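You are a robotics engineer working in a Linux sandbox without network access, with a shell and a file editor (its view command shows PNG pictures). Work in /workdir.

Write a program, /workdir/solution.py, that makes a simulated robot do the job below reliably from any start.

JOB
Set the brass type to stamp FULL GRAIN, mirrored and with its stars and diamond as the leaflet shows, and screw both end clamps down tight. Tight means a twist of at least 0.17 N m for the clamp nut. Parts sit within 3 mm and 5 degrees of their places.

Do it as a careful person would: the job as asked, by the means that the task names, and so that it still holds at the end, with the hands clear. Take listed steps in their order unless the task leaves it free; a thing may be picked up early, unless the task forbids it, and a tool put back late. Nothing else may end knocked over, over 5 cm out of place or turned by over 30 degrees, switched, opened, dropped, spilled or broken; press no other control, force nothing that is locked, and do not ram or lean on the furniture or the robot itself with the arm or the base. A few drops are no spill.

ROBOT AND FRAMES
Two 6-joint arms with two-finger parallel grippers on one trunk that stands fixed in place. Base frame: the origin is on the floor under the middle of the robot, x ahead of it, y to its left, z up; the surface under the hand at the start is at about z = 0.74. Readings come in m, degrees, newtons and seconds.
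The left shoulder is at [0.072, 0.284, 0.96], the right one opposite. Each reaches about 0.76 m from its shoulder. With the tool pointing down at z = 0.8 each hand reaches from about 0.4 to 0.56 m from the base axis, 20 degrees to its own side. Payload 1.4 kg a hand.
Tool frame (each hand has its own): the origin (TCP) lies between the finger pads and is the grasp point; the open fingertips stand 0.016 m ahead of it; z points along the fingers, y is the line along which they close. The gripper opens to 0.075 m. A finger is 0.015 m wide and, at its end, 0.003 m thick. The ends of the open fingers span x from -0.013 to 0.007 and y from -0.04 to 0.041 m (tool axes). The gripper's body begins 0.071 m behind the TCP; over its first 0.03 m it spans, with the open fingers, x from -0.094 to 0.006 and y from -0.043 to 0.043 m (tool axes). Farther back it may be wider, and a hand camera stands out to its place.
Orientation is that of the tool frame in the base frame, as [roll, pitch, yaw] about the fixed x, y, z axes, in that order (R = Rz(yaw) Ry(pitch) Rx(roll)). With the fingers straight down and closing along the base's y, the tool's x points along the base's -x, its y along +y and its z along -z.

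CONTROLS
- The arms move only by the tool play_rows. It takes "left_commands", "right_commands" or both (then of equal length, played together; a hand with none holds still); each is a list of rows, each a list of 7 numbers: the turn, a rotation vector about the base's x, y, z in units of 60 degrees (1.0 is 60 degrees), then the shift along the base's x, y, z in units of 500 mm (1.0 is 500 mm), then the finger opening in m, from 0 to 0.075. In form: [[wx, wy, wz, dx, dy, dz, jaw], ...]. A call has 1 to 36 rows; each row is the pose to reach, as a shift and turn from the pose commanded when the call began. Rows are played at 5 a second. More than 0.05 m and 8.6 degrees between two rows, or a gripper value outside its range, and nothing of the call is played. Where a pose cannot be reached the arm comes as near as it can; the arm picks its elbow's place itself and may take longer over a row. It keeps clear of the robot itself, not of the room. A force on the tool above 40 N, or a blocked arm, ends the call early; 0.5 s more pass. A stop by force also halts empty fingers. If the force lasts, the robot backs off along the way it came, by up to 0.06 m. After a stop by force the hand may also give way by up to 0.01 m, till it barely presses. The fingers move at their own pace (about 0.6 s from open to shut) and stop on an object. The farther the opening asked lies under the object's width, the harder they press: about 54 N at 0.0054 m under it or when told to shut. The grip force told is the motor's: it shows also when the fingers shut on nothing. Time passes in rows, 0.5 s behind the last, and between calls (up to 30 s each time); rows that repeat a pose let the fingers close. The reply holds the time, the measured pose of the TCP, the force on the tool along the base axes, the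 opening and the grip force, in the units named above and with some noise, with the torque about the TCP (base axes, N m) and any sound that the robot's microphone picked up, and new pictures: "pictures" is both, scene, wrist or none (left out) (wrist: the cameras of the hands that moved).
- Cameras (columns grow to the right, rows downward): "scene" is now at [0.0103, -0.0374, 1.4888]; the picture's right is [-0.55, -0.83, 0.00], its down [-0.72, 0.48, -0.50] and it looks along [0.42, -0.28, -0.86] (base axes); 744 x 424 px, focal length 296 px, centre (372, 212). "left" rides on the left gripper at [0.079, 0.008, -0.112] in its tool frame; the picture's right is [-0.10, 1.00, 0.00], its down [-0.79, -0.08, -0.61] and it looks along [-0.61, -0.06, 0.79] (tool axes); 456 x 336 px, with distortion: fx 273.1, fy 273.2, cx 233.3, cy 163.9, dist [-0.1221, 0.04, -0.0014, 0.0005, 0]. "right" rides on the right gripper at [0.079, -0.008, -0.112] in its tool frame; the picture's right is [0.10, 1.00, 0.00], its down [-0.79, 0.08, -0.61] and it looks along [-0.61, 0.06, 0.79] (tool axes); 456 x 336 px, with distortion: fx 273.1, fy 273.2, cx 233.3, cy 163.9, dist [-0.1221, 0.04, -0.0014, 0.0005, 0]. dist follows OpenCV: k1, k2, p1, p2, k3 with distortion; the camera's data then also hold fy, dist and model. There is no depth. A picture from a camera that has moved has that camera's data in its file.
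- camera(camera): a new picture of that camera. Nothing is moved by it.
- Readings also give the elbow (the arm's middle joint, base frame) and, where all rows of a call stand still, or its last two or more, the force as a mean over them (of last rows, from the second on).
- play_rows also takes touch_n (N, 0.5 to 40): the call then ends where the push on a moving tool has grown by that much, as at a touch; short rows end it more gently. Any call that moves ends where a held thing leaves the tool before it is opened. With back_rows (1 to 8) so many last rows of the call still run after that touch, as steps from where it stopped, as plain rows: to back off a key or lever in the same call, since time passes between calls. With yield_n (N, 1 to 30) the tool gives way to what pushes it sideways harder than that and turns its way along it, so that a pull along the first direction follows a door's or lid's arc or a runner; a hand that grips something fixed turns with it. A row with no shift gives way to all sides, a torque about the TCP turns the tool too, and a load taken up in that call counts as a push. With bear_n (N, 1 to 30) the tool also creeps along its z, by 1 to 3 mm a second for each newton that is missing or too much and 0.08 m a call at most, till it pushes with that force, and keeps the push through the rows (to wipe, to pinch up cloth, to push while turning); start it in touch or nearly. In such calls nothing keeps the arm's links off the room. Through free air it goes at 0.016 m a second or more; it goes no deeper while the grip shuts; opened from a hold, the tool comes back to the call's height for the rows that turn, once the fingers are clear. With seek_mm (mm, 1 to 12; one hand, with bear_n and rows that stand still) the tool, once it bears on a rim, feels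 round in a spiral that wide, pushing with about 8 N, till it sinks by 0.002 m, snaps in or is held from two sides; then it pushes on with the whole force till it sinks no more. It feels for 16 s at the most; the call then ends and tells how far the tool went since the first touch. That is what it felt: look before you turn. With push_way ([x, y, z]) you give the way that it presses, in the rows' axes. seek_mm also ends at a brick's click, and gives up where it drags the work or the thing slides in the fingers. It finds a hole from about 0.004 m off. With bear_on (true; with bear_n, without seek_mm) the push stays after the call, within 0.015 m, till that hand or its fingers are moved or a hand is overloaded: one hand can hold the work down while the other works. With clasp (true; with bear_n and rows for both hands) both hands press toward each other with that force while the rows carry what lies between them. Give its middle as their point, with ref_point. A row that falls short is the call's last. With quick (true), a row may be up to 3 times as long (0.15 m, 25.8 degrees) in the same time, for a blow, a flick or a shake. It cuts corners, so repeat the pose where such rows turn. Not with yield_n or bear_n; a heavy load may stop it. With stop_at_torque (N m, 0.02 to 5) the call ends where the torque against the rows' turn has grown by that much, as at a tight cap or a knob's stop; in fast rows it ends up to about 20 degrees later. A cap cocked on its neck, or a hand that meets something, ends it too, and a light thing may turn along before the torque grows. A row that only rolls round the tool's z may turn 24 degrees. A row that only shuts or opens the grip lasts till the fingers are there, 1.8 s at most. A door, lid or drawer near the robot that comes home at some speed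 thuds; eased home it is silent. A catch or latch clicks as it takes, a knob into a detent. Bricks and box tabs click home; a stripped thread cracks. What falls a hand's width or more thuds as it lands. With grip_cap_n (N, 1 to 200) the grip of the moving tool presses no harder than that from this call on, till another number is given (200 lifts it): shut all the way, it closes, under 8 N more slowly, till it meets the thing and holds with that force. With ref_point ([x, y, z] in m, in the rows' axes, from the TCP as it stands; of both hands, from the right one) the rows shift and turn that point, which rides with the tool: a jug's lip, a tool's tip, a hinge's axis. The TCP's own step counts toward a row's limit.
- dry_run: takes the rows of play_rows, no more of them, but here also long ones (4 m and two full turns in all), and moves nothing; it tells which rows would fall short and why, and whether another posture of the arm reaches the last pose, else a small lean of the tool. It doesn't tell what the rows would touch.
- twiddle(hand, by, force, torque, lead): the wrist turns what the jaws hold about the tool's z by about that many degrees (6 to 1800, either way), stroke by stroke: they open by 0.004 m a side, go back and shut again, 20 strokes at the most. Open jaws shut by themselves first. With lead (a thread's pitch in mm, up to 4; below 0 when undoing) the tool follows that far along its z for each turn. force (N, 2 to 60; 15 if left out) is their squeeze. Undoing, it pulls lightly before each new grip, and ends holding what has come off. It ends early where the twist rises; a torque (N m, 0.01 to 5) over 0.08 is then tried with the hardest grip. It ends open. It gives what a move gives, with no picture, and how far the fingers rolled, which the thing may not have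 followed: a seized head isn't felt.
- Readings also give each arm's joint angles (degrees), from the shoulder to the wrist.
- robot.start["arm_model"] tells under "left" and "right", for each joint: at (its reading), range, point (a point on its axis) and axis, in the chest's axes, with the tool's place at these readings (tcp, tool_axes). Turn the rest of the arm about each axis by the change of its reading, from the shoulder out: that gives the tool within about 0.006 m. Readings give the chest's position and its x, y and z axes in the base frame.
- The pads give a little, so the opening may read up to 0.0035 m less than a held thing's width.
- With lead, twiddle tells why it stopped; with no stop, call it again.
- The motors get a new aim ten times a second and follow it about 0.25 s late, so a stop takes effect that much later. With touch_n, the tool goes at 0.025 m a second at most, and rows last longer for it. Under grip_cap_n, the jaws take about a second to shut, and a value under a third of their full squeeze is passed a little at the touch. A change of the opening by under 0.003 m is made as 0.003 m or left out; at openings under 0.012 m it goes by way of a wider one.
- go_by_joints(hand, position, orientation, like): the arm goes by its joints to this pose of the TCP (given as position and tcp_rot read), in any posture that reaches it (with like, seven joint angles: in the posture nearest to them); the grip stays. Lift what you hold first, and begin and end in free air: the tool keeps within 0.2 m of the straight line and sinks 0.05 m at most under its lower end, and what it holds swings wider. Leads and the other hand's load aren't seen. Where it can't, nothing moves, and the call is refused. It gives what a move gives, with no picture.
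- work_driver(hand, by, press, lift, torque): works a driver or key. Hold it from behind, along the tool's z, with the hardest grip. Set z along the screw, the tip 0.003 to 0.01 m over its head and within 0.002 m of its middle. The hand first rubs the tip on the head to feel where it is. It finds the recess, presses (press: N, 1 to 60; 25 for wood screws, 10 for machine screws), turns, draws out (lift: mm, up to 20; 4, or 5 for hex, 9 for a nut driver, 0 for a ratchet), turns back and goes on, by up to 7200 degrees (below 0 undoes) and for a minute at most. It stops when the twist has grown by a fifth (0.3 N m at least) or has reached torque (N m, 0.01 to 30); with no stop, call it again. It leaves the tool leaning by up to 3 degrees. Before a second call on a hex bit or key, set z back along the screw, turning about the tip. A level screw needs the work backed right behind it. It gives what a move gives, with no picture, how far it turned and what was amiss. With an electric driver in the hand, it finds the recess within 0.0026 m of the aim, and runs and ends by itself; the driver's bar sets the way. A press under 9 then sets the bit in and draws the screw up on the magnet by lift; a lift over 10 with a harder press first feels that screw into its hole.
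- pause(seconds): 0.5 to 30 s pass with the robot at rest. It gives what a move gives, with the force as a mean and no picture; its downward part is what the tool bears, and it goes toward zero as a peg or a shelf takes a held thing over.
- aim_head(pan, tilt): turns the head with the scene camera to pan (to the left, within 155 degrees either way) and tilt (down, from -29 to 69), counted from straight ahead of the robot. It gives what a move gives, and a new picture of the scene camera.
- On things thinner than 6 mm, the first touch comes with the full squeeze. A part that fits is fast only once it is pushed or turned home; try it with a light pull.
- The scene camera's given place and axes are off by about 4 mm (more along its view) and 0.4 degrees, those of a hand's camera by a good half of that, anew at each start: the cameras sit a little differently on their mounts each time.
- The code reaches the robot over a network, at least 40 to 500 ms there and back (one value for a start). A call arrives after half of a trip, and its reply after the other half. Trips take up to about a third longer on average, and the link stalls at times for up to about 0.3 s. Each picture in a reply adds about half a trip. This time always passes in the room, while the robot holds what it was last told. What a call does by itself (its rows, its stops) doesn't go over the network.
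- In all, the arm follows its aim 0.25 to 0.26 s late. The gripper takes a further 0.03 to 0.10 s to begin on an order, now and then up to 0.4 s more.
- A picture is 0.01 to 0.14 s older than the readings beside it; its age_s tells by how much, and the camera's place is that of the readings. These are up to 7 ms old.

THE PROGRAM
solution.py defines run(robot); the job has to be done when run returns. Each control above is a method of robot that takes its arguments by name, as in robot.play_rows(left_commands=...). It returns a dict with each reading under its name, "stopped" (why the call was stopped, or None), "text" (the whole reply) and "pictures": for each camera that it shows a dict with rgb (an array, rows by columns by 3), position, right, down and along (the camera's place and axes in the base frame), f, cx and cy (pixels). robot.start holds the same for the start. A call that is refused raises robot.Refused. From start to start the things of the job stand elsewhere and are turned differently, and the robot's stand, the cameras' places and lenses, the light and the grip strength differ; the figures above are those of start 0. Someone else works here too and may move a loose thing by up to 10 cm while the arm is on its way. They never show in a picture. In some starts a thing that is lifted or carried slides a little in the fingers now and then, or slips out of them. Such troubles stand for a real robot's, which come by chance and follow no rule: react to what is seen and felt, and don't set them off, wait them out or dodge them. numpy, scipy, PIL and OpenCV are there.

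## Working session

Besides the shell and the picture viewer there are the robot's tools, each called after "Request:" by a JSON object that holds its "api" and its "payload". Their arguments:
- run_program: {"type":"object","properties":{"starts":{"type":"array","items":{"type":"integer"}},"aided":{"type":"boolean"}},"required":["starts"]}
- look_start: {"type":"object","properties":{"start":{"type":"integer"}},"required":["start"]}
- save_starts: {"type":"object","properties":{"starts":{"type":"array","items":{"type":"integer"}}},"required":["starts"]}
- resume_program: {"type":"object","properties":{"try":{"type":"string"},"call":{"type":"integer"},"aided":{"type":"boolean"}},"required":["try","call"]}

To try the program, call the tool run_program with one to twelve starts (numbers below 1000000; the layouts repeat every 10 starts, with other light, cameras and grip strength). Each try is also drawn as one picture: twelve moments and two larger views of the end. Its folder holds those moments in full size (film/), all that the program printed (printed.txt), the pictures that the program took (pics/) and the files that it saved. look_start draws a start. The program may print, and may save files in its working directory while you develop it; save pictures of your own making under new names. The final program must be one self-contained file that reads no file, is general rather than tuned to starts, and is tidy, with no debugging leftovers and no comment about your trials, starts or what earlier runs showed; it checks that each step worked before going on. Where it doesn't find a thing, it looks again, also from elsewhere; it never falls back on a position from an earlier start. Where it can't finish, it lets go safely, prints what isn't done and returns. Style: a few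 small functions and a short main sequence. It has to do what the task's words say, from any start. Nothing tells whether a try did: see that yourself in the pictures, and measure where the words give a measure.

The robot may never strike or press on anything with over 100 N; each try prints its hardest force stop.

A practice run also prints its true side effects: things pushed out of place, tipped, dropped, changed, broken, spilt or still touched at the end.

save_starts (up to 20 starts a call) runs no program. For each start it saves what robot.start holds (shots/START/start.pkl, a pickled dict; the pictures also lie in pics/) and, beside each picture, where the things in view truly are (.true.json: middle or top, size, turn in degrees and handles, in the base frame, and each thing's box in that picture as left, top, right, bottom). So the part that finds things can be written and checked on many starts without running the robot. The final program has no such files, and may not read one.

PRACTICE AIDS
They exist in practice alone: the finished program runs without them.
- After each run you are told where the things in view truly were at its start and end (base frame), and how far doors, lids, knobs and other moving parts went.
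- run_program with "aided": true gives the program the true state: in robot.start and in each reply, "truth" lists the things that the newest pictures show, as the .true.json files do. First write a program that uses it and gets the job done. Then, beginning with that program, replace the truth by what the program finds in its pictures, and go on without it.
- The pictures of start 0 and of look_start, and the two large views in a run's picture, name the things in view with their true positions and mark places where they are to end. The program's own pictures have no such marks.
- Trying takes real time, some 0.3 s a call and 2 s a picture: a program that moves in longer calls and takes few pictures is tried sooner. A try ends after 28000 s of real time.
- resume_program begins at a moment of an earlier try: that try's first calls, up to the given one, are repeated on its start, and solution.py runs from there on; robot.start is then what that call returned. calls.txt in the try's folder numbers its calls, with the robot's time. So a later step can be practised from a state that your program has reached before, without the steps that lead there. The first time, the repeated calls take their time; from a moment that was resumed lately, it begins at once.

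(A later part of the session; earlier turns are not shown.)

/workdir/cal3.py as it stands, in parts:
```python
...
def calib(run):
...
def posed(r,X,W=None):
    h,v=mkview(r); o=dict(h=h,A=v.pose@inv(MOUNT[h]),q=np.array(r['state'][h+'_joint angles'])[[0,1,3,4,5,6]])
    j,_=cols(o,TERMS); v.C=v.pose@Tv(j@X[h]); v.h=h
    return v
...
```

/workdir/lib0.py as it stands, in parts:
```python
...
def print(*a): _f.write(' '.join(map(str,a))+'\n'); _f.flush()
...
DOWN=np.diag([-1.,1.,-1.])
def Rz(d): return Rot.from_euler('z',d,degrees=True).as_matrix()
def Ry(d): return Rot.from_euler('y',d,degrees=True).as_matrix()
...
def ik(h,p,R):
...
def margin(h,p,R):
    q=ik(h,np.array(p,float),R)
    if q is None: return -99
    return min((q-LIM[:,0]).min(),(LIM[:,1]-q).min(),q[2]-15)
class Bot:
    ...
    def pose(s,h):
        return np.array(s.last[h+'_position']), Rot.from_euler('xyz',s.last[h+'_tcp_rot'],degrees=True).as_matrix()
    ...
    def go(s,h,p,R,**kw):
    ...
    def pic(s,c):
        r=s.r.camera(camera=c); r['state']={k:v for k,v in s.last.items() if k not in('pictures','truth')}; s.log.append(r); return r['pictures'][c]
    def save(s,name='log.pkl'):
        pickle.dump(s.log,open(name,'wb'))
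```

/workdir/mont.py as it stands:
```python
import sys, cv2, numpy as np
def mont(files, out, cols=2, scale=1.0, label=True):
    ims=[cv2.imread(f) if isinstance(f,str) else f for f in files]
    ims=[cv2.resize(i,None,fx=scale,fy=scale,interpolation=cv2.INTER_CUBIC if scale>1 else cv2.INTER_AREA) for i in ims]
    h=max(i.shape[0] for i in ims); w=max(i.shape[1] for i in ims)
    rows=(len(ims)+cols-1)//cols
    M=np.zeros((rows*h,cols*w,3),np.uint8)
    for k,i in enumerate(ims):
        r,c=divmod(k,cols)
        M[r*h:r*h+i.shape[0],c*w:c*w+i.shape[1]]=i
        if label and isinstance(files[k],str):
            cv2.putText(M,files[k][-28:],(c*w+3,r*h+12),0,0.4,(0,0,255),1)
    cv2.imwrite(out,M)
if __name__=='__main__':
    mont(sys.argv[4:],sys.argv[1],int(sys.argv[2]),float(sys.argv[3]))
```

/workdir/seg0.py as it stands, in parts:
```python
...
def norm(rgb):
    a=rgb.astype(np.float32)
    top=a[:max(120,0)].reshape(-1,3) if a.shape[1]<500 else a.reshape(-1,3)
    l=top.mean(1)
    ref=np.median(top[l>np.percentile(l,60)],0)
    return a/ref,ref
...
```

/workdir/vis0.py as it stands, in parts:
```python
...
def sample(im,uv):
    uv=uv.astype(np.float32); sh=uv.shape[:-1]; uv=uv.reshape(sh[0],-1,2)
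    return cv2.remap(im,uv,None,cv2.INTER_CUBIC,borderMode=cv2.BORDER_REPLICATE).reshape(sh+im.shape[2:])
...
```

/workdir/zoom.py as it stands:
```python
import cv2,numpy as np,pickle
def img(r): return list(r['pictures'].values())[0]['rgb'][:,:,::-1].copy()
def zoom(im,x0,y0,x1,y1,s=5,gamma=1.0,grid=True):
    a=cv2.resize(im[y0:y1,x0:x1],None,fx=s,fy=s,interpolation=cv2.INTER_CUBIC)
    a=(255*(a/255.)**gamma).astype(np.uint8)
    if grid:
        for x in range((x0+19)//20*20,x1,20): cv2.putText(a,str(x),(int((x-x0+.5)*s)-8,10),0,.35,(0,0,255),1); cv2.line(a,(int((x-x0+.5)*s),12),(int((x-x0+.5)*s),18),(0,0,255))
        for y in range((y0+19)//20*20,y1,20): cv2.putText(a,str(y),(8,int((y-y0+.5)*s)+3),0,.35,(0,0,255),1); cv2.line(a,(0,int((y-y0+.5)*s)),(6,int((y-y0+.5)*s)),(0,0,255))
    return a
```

View /workdir/v/a.png

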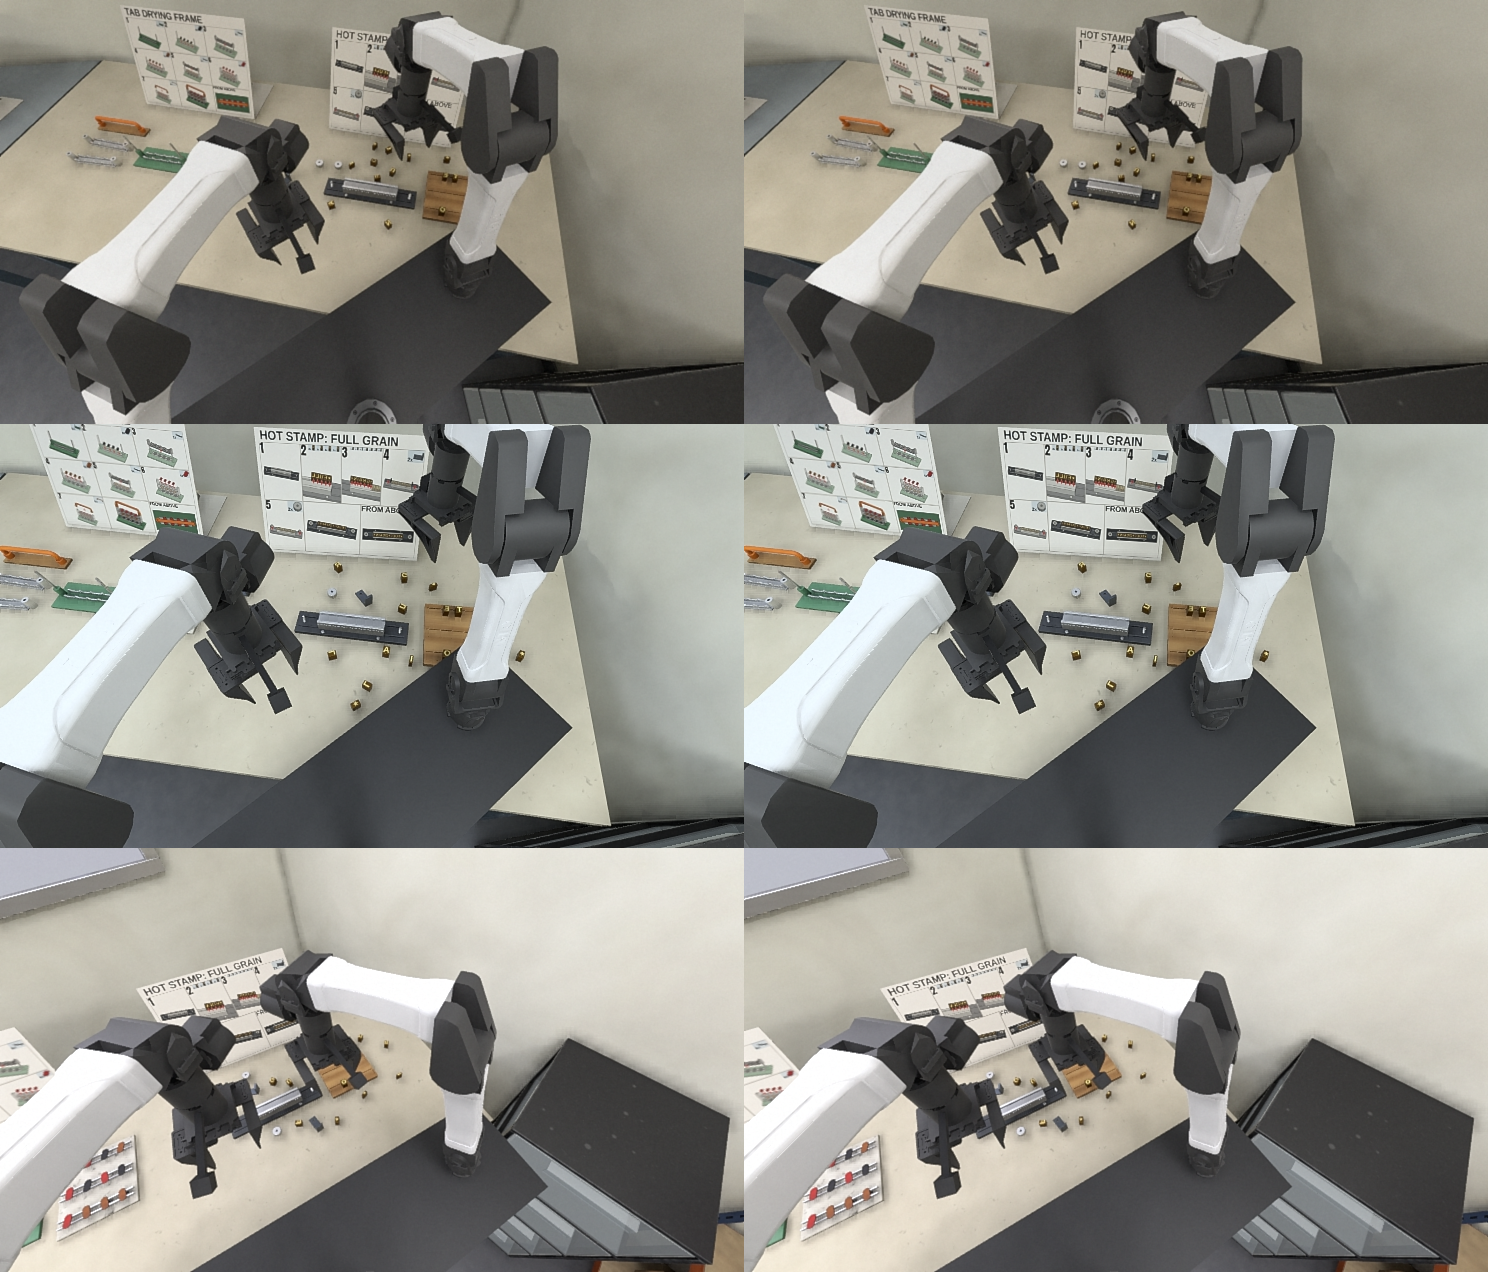

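View /workdir/v/b.png

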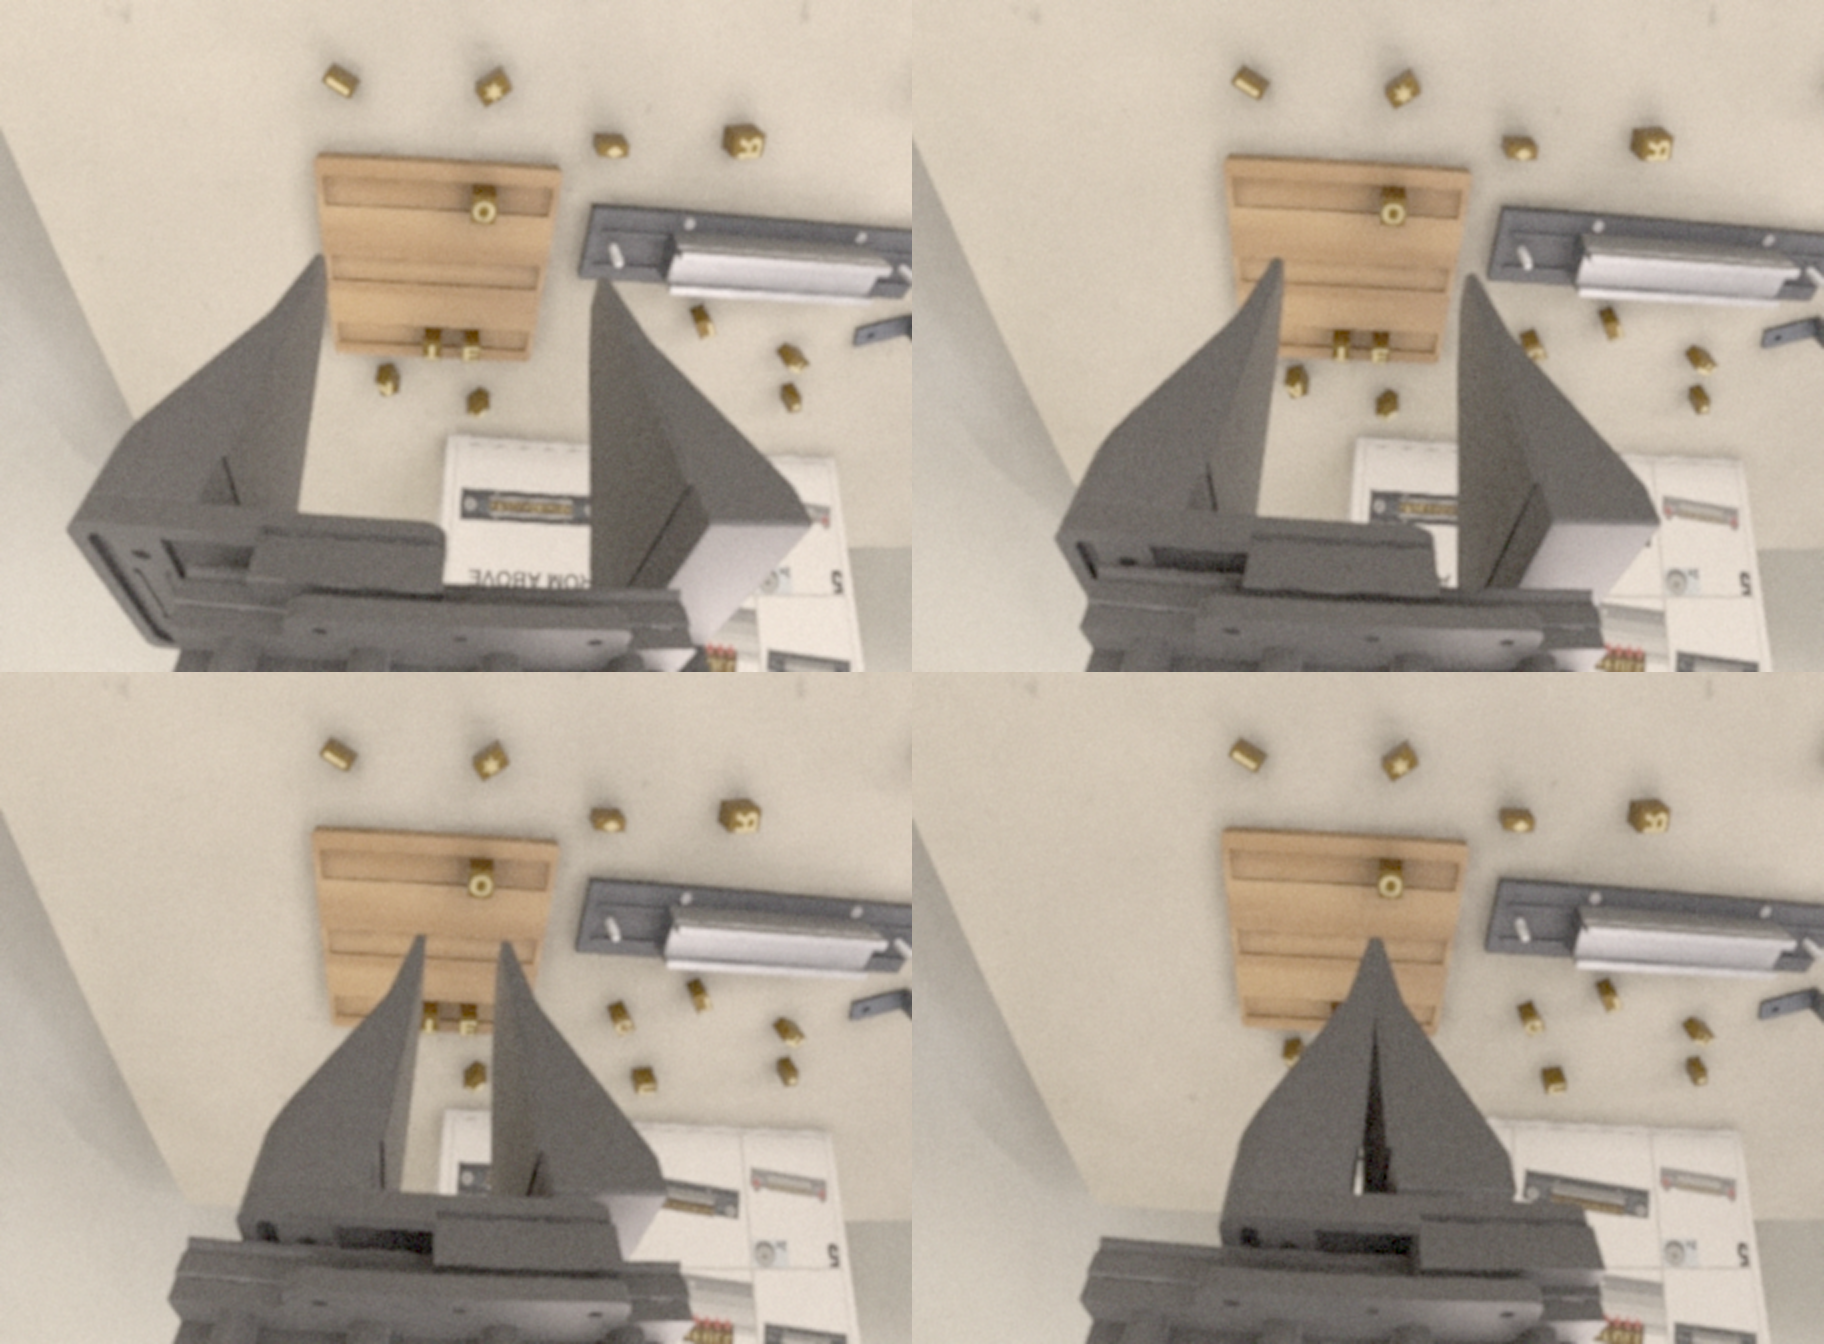

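```bash
cd /workdir && cat > body.py <<'E'
def look(b,h,P,az,tilt,at):
    R=Rz(az)@Ry(-tilt)@DOWN
    p=np.array(P)-R@np.array(at)
    if margin(h,p,R)<2: print('skip',P,az,tilt,margin(h,p,R)); return
    p0,R0=b.pose(h)
    b.go(h,[p0[0],p0[1],max(p0[2],0.84)],R0)
    b.go(h,[p[0],p[1],max(p[2],0.84)],R)
    b.go(h,p,R,hold=2); b.pic(h)
def run(robot):
    b=Bot(robot)
    b.go('right',[0.27,-0.42,0.95],DOWN); b.go('left',[0.27,0.42,0.95],DOWN)
    b.pic('scene')
    for az,tilt in ((0,20),(20,30),(-20,30)):
        look(b,'right',[0.623,-0.237,0.763],az,tilt,[0.02,0,0.045])
    b.go('right',[0.4,-0.2,0.88],DOWN)
    for az,tilt in ((40,0),(60,30),(45,50),(45,60)):
        look(b,'right',[0.318,-0.032,0.75],az,tilt,[0.022,0,0.04])
    for az,tilt in ((45,20),(20,25),(70,25),(36,45)):
        look(b,'right',[0.591,0.08,0.755],az,tilt,[0.015,0,0.075])
    b.go('right',[0.4,-0.1,0.9],DOWN)
    b.go('right',[0.3,-0.35,0.97],DOWN)
    z=np.array([0.6,-0.8,-0.2]); z/=np.linalg.norm(z)
    for sg in (1,-1):
        y=np.array([0,0,1.])*sg; y-=z*(y@z); y/=np.linalg.norm(y); R=np.c_[np.cross(y,z),y,z]
        print(sg,ik('left',np.array([0.42,-0.1,0.86]),R))
        if margin('left',[0.42,-0.1,0.86],R)>2: break
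    b.go('left',[0.4,0.1,0.9],Rz(-50)@DOWN)
    b.go('left',[0.42,-0.1,0.86],R,jaw=0.02,hold=3)
    for az,at in ((-50,[0.045,0,0.07]),(-90,[0.04,0,0.07]),(-20,[0.04,0,0.075])):
        Rr=Rz(az)@DOWN; p=np.array([0.42,-0.1,0.87])-Rr@np.array(at)
        b.go('right',p+[0,0,.02],Rr); b.go('right',p,Rr,hold=2); b.pic('right')
    b.pic('left')
    b.log.append(robot.start)
    b.save()
E
cat lib0.py body.py > solution.py
```

```text
(no output)
```

Request:
{"api": "run_program", "payload": {"starts": [5], "aided": true}}

```text
start 5: the program ran to its end; ended at 49 s after 44 calls; force stops 0; side effects: none; picture: runs/009_start5/film.png
truly, at the start (base frame, m): star type middle [0.73, -0.314, 0.752], turned 74.0 degrees; letter f type middle [0.618, -0.285, 0.752], turned -20.0 degrees; letter u type middle [0.27, -0.109, 0.752], turned 11.0 degrees; letter l type middle [0.354, -0.109, 0.752], turned 88.0 degrees; diamond type middle [0.389, -0.007, 0.752], turned 54.0 degrees; letter g type middle [0.547, 0.012, 0.752], turned -124.0 degrees; letter r type middle [0.619, 0.003, 0.752], turned 175.0 degrees; letter a type middle [0.4, -0.073, 0.752], turned -89.0 degrees; letter i type middle [0.364, -0.229, 0.752], turned 123.0 degrees; letter n type middle [0.374, -0.281, 0.752], turned 146.0 degrees; star type middle [0.623, -0.237, 0.752], turned 78.0 degrees; end clamp middle [0.463, 0.262, 0.757], turned 162.0 degrees; end clamp middle [0.591, 0.08, 0.757], turned -66.0 degrees; clamp nut middle [0.393, 0.079, 0.751], turned -24.0 degrees; clamp nut middle [0.318, -0.032, 0.751], turned 54.0 degrees; letter o type middle [0.438, -0.184, 0.761], turned -90.0 degrees
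truly, at the end (base frame, m): star type middle [0.73, -0.314, 0.752], turned 74.0 degrees; letter f type middle [0.618, -0.285, 0.752], turned -20.0 degrees; letter u type middle [0.27, -0.109, 0.752], turned 11.0 degrees; letter l type middle [0.354, -0.109, 0.752], turned 88.0 degrees; letter l type middle [0.544, -0.336, 0.752], turned -155.0 degrees; letter g type middle [0.547, 0.012, 0.752], turned -124.0 degrees; letter r type middle [0.619, 0.003, 0.752], turned 175.0 degrees; letter a type middle [0.4, -0.073, 0.752], turned -89.0 degrees; letter i type middle [0.364, -0.229, 0.752], turned 123.0 degrees; letter n type middle [0.374, -0.281, 0.752], turned 146.0 degrees; star type middle [0.623, -0.237, 0.752], turned 78.0 degrees; end clamp middle [0.591, 0.08, 0.757], turned -66.0 degrees; clamp nut middle [0.318, -0.032, 0.751], turned 54.0 degrees; letter o type middle [0.438, -0.184, 0.761], turned -90.0 degrees; type board middle [0.5, -0.215, 0.746], turned -90.0 degrees; letter e type middle [0.562, -0.184, 0.761], turned -90.0 degrees
```

```bash
cd /workdir && grep -v " go " runs/009_start5/out.txt | cut -c1-200; python - <<'E'
import pickle,numpy as np,cv2
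from mont import mont
from zoom import img
L=pickle.load(open(f'runs/009_start5/log.pkl','rb'))
ims=[(255*(img(r)/255.)**.7).astype(np.uint8) for r in L[1:-1]]
for k,i in enumerate(ims): cv2.putText(i,str(k+1),(3,14),0,.5,(0,0,255))
mont(ims,'v/a.png',4,1)
E
```

```text
skip [0.623, -0.237, 0.763] 0 20 -99
skip [0.591, 0.08, 0.755] 45 20 -99
skip [0.591, 0.08, 0.755] 20 25 -99
skip [0.591, 0.08, 0.755] 70 25 -99
1 [ 52.51573923  46.17822059 126.69976342 -71.56741808  89.39756784
 -90.12049096]
unreachable right [ 0.4575877  -0.11368081  0.965     ] -10.773023512693953 [21.31552432 55.73583361 25.49114288 98.77302351 90.         41.31552432]
unreachable right [ 0.4575877  -0.11368081  0.945     ] -2.1353641712848344 [21.31552432 51.39524293 38.4693929  90.13536417 90.         41.31552432]
```

View /workdir/v/a.png

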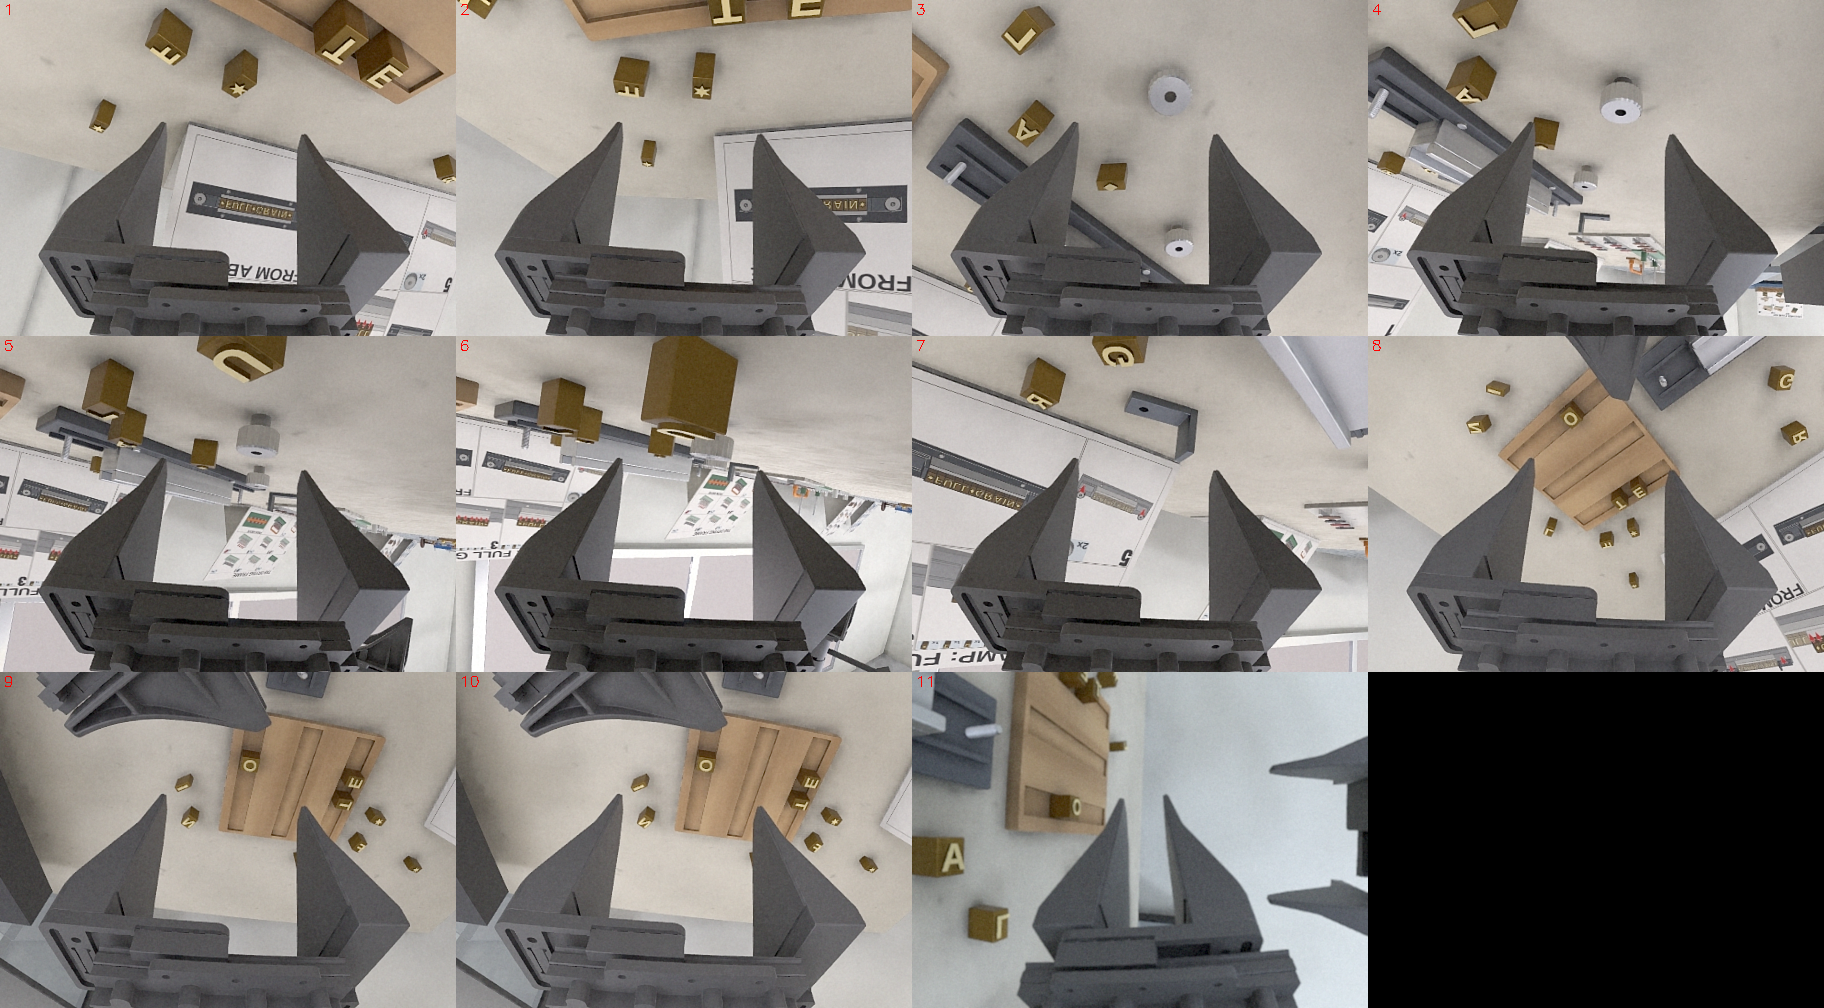

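```bash
cd /workdir && cat > t4.py <<'E'
from cal3 import *
from mont import mont
from zoom import zoom,img
X=calib('005_start5'); L=pickle.load(open('runs/009_start5/log.pkl','rb'))
print(X['left'][12:18],X['right'][12:18])
vl=posed(L[11],X); TL=vl.C@inv(MOUNT['left'])
out=[]
for k in (8,9):
    v=posed(L[k],X)
    xs=(np.arange(600)-450)/5; zs=(np.arange(600)-450)/5
    Xg,Zg=np.meshgrid(xs,zs)
    uv=v.px(tf(inv(v.C)@TL,np.dstack([Xg,0*Xg+12,Zg])/1000))
    im=(np.clip(sample(v.n,uv)[...,::-1],0,1.2)**.7*200).astype(np.uint8)
    for a in range(-80,30,10):
        for b in range(-80,30,10): cv2.circle(im,(450+5*a,450+5*b),2,(0,0,255) if a and b else (0,255,0),-1)
    out.append(im)
out.append(zoom(img(L[5]),200,60,320,180,5))
out.append(zoom(img(L[4]),195,40,315,160,5))
out.append(zoom(img(L[3]),195,40,315,160,5))
out.append(zoom(img(L[7]),190,30,310,150,5))
mont(out,'v/a.png',3,1)
E
python t4.py
```

```text
[-3.9  0.5  0.4  0.   0.2 -0.2] [ 1.1 -0.7 -3.9 -0.1  0.1 -0.2]
```

View /workdir/v/a.png

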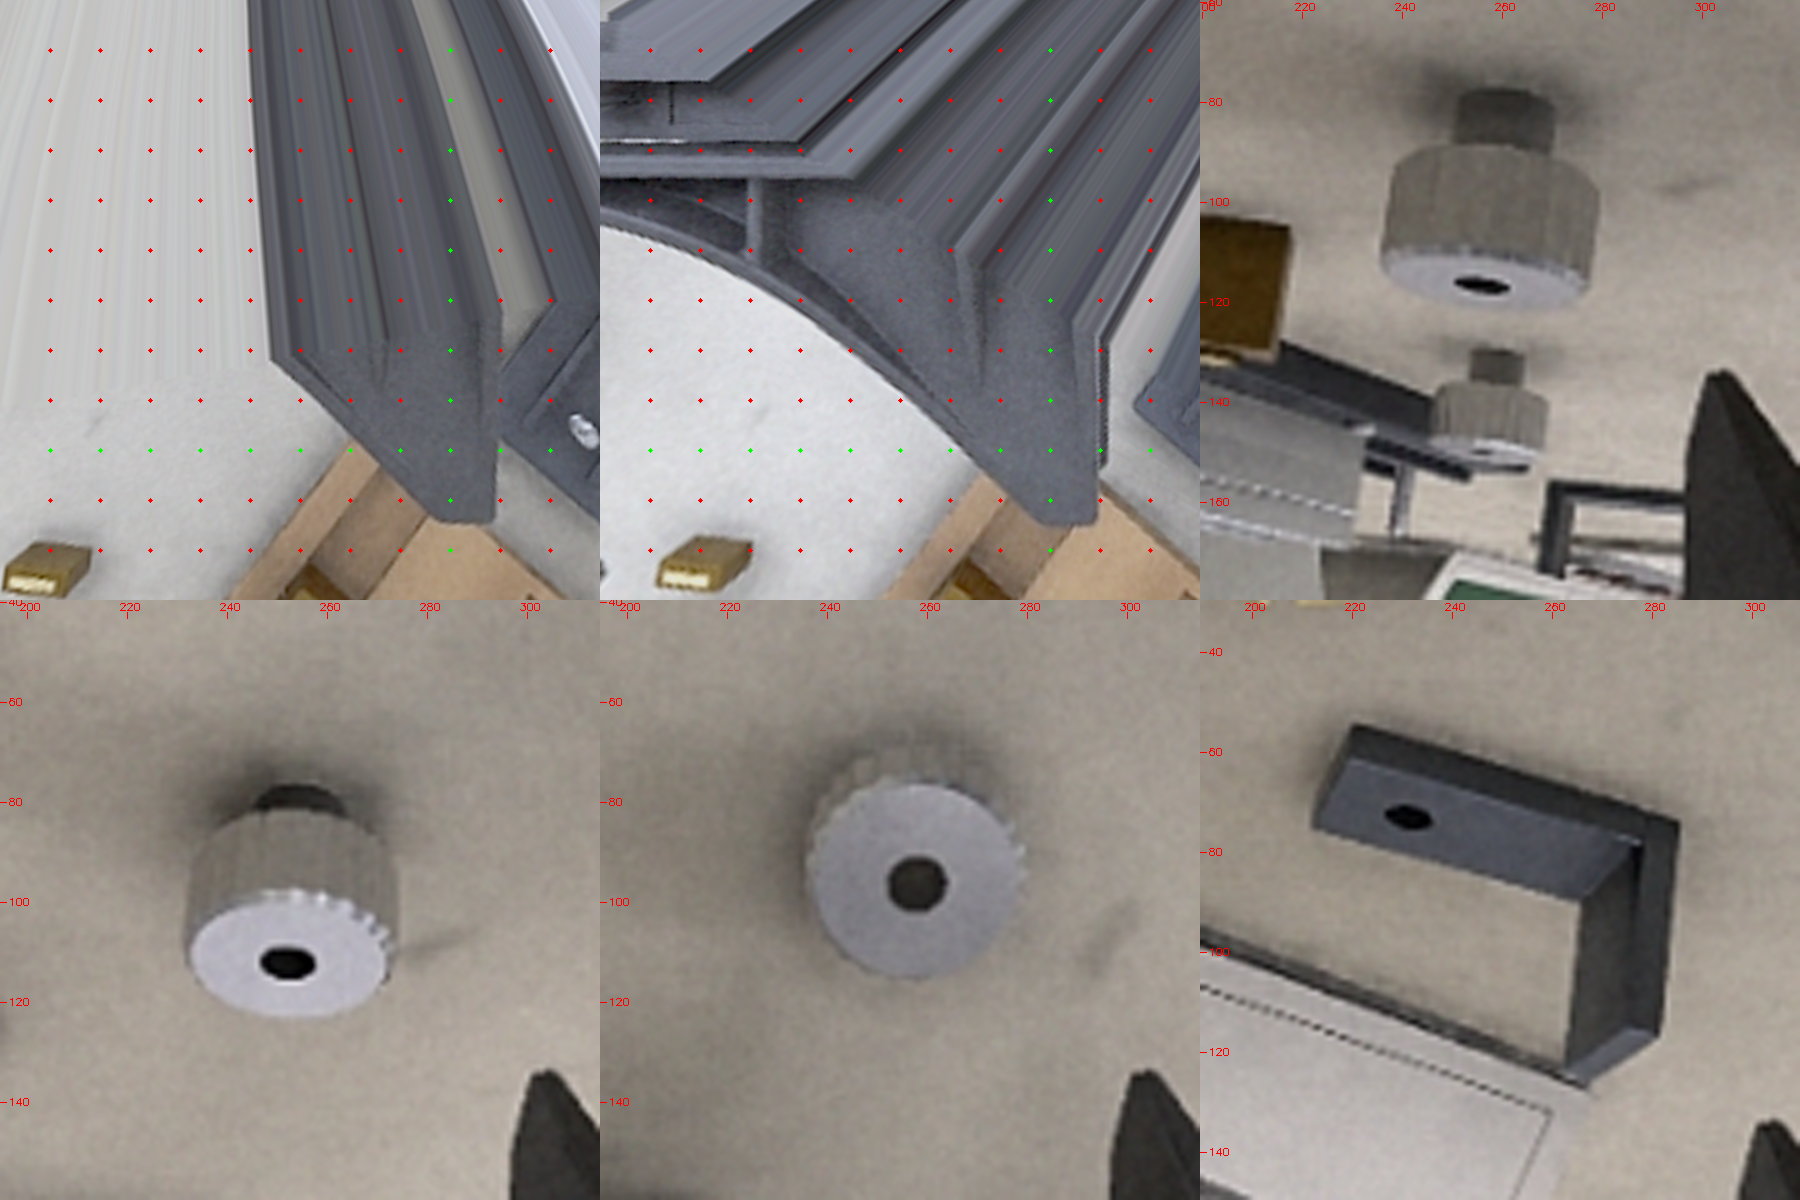

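```bash
mkdir -p /workdir/src /workdir/old && cd /workdir && cat > src/a_base.py <<'E'
"""Sets FULL GRAIN in the type holder and screws both end clamps down.

Lengths are in mm and angles in degrees; poses are 4 x 4 matrices. The arms' readings are some
degrees off, so a Kalman filter learns their errors, together with the places of the things, from
the edges that the hand cameras see. Every grasp is planned against a model of the table.
"""
import itertools

import cv2
import numpy as np
from numpy.linalg import inv, norm
from scipy.spatial import ConvexHull
from scipy.spatial.transform import Rotation

TABLE_Z = 740.0


class Trouble(Exception):
    """A step did not work out."""


# ---------------------------------------------------------------- poses

def pose(xyz=(0, 0, 0), turn=(0, 0, 0)):
    """The pose with this position and this rotation vector."""
    m = np.eye(4)
    m[:3, :3] = cv2.Rodrigues(np.radians(np.array(turn, float)))[0]
    m[:3, 3] = xyz
    return m


def six(m):
    """Position and rotation vector of a pose."""
    return np.r_[m[:3, 3], Rotation.from_matrix(m[:3, :3]).as_rotvec(degrees=True)]


def spin(axis, angle):
    """The turn about the x, y or z axis (0, 1, 2), for one angle or for many."""
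    a = np.radians(angle)
    m = np.tile(np.eye(4), np.shape(a) + (1, 1))
    i, j = (axis + 1) % 3, (axis + 2) % 3
    m[..., i, i] = m[..., j, j] = np.cos(a)
    m[..., j, i], m[..., i, j] = np.sin(a), -np.sin(a)
    return m


def shift(x=0.0, y=0.0, z=0.0):
    m = np.eye(4)
    m[:3, 3] = x, y, z
    return m


def nudged(m, change):
    """The pose shifted, and turned about its own origin, along the outer axes."""
    out = pose(turn=change[3:]) @ m
    out[:3, 3] = m[:3, 3] + change[:3]
    return out


def between(a, b):
    """The change that nudges pose a to pose b."""
    return np.r_[b[:3, 3] - a[:3, 3], six(b @ inv(a))[3:]]


def apply(m, points):
    return points @ np.swapaxes(m[..., :3, :3], -1, -2) + (m[:3, 3] if m.ndim == 2 else m[..., None, :3, 3])


def unit(v):
    return v / (norm(v, axis=-1, keepdims=True) + 1e-12)


# ---------------------------------------------------------------- kinematics

DOWN = spin(1, 180)
AXES = 2, 1, 1, 1, 2, 0
LINKS = [shift(20), shift(z=264) @ spin(1, -90), shift(245, 0, 60), shift(74.1), shift(),
         spin(1, 90) @ shift(44, 0, 166.2)]
LOWEST, HIGHEST = np.array([[-120, -60, 32, -86, -80, -115], [120, 115, 165, 86, 80, 115.0]])


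def chain(root, q):
    """The frames of the six joints and, last, that of the tool."""
    frames = [root]
    for k in range(6):
        frames.append(frames[-1] @ spin(AXES[k], q[..., k]) @ LINKS[k])
    return frames


def joints(root, tool):
    """The joint angles for one or many poses of the tool; the elbow is under 15 if out of reach."""
    tool = inv(root) @ tool
    wrist = tool[..., :3, 3] - 44 * tool[..., :3, 0] - 166.2 * tool[..., :3, 2]
    yaw = np.degrees(np.arctan2(wrist[..., 1], wrist[..., 0]))
    hand = spin(2, -yaw) @ tool
    side, pitch = np.arcsin(hand[..., 1, 2]), np.arctan2(-hand[..., 2, 2], hand[..., 0, 2])
    out = np.hypot(wrist[..., 0], wrist[..., 1]) - 20 - 74.1 * np.cos(pitch)
    up = wrist[..., 2] + 74.1 * np.sin(pitch)
    upper, fore = 264, np.hypot(245, 60)
    bend = np.arccos(np.clip((out ** 2 + up ** 2 - upper ** 2 - fore ** 2) / (2 * upper * fore), -1, 1))
    lift = np.arctan2(out, up) - np.arctan2(fore * np.sin(bend), upper + fore * np.cos(bend))
    elbow = bend + np.arctan2(60, 245)
    rest = spin(2, -np.degrees(side)) @ spin(1, -np.degrees(pitch)) @ hand
    roll = np.arctan2(rest[..., 2, 1], rest[..., 1, 1])
    return np.stack([yaw, *np.degrees([lift, elbow, pitch - lift - elbow + np.pi / 2, side, roll])], -1)


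def leeway(q):
    """How far the joints are from the ends of their useful ranges."""
    return np.minimum(q - LOWEST, HIGHEST - q).min(-1)

E
cat > body.py <<'E'
import pickle
_f=open('out.txt','w')
def log(*a): _f.write(' '.join(map(str,a))+'\n'); _f.flush()
np.set_printoptions(precision=1,suppress=True,linewidth=200)
class A:
    def __init__(s,robot,h):
        s.r=robot; s.h=h; s.root=shift(60,300 if h=='left' else -300,960); s.take(robot.start); s.cmd=s.read; s.jaw=.075
    def take(s,rep):
        s.rep=rep; m=shift(*np.multiply(rep[s.h+'_position'],1000)); m[:3,:3]=Rotation.from_euler('xyz',rep[s.h+'_tcp_rot'],degrees=True).as_matrix(); s.read=m
        s.F=np.array(rep[s.h+'_contact_force'])
        if rep['stopped']: log('STOP',rep['stopped']); s.cmd=s.read
    def play(s,P,**kw):
        rows=[]
        for p in P:
            d=between(s.cmd,p); rows.append([*map(float,d[3:]/60),*map(float,d[:3]/500),s.jaw])
        s.cmd=P[-1]; s.take(s.r.play_rows(**{s.h+'_commands':rows},**kw))
    def go(s,p):
        q0,q1=joints(s.root,s.cmd),joints(s.root,p); assert leeway(q1)>0,q1
        n=int(np.ceil(max(abs(q1-q0).max()/4,1)))
        s.play(list(chain(s.root,q0+np.outer(np.arange(1,n+1)/n,q1-q0))[-1]))
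def run(robot):
    L,R=A(robot,'left'),A(robot,'right')
    L.go(shift(270,420,950)@DOWN); R.go(shift(270,-420,950)@DOWN)
    rng=np.random.default_rng(0)
    for mode in ('plain','dither','same'):
      for k in range(6):
        p=shift(420+rng.uniform(-20,20),-80+rng.uniform(-80,60),850)@spin(2,90)@spin(1,-20)@DOWN
        R.go(shift(*rng.uniform(-50,50,2),20)@p); R.go(p); out=[between(p,R.read)]
        for i in range(5):
            e=between(R.read,p); c=nudged(R.cmd,e)
            if mode=='plain': R.play([c])
            elif mode=='same':
                if i==0: R.play([p]*3)
                else: R.play([nudged(R.cmd,e*.6)]*3)
            else:
                q=joints(R.root,p if i==0 else c); amp=np.array([.4,.4,.5,.8,.8,.8])
                R.play(list(chain(R.root,q+np.outer([1,1,-.7,-.7,.45,.45,-.25,-.25,.1,0],amp))[-1]))
            out.append(between(p,R.read))
        log(mode,*[o[:3] for o in out],'rot',out[0][3:],out[-1][3:],'cmd',between(p,R.cmd)[:3])
        r0=R.read; c0=R.cmd
        R.play([shift(z=-4*j)@c0 for j in (1,2,3)]); log('    down12',between(r0,R.read))
    R.jaw=0.0
    p=shift(300,-200,775)@spin(2,30)@DOWN
    R.go(shift(z=70)@p); R.go(p)
    for k in range(16):
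        R.play([shift(z=-2)@R.cmd]); log('cmd z',R.cmd[2,3].round(1),'read',R.read[:3,3],'F',R.F)
    R.go(p)
    for tn in (2,4,8):
        R.play([shift(z=-4*j)@p for j in range(1,9)],touch_n=tn); log('touch',tn,R.read[:3,3],R.F,R.rep['time']); R.go(p)
    log(R.rep['text'])
    R.play([shift(z=-4*j)@p for j in range(1,4)]); R.play([R.cmd]*10,bear_n=4); log('bear',R.read[:3,3],R.F); log(R.rep['text']); R.cmd=R.read
    R.go(shift(z=70)@p)
E
cat src/a_base.py body.py > solution.py; python - <<'E'
import sys; sys.path.insert(0,'src')
from a_base import *
import lib0
root=shift(60,-300,960); p=shift(420,-100,850)@spin(2,90)@spin(1,-20)@DOWN
q=joints(root,p); print(q, lib0.ik('right',p[:3,3]/1000,p[:3,:3]), between(p,chain(root,q)[-1]).round(3))
E
```

```text
[ 27.13548342  31.31694686  93.64261337  45.61498444  17.72051596
 -61.39198561] [ 27.13548342  31.31694686  93.64261337  45.61498444  72.27948404
 -61.39198561] [ 0. -0.  0.  0. -0. -0.]
```

Request:
{"api": "run_program", "payload": {"starts": [5]}}

```text
start 5: the program ran to its end; ended at 240 s after 174 calls; force stops 0; side effects: none; picture: runs/010_start5/film.png
truly, at the start (base frame, m): star type middle [0.73, -0.314, 0.752], turned 74.0 degrees; letter f type middle [0.618, -0.285, 0.752], turned -20.0 degrees; letter u type middle [0.27, -0.109, 0.752], turned 11.0 degrees; letter l type middle [0.354, -0.109, 0.752], turned 88.0 degrees; diamond type middle [0.389, -0.007, 0.752], turned 54.0 degrees; letter g type middle [0.547, 0.012, 0.752], turned -124.0 degrees; letter r type middle [0.619, 0.003, 0.752], turned 175.0 degrees; letter a type middle [0.4, -0.073, 0.752], turned -89.0 degrees; letter i type middle [0.364, -0.229, 0.752], turned 123.0 degrees; letter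 n type middle [0.374, -0.281, 0.752], turned 146.0 degrees; star type middle [0.623, -0.237, 0.752], turned 78.0 degrees; end clamp middle [0.463, 0.262, 0.757], turned 162.0 degrees; end clamp middle [0.591, 0.08, 0.757], turned -66.0 degrees; clamp nut middle [0.393, 0.079, 0.751], turned -24.0 degrees; clamp nut middle [0.318, -0.032, 0.751], turned 54.0 degrees; letter o type middle [0.438, -0.184, 0.761], turned -90.0 degrees
truly, at the end (base frame, m): star type middle [0.73, -0.314, 0.752], turned 74.0 degrees; letter f type middle [0.618, -0.285, 0.752], turned -20.0 degrees; letter u type middle [0.27, -0.109, 0.752], turned 11.0 degrees; letter l type middle [0.354, -0.109, 0.752], turned 88.0 degrees; letter l type middle [0.544, -0.336, 0.752], turned -155.0 degrees; diamond type middle [0.389, -0.007, 0.752], turned 54.0 degrees; letter g type middle [0.547, 0.012, 0.752], turned -124.0 degrees; letter r type middle [0.619, 0.003, 0.752], turned 175.0 degrees; letter a type middle [0.4, -0.073, 0.752], turned -89.0 degrees; letter i type middle [0.364, -0.229, 0.752], turned 123.0 degrees; letter n type middle [0.374, -0.281, 0.752], turned 146.0 degrees; star type middle [0.623, -0.237, 0.752], turned 78.0 degrees; end clamp middle [0.463, 0.262, 0.757], turned 162.0 degrees; end clamp middle [0.591, 0.08, 0.757], turned -66.0 degrees; clamp nut middle [0.393, 0.079, 0.751], turned -24.0 degrees; clamp nut middle [0.318, -0.032, 0.751], turned 54.0 degrees
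```

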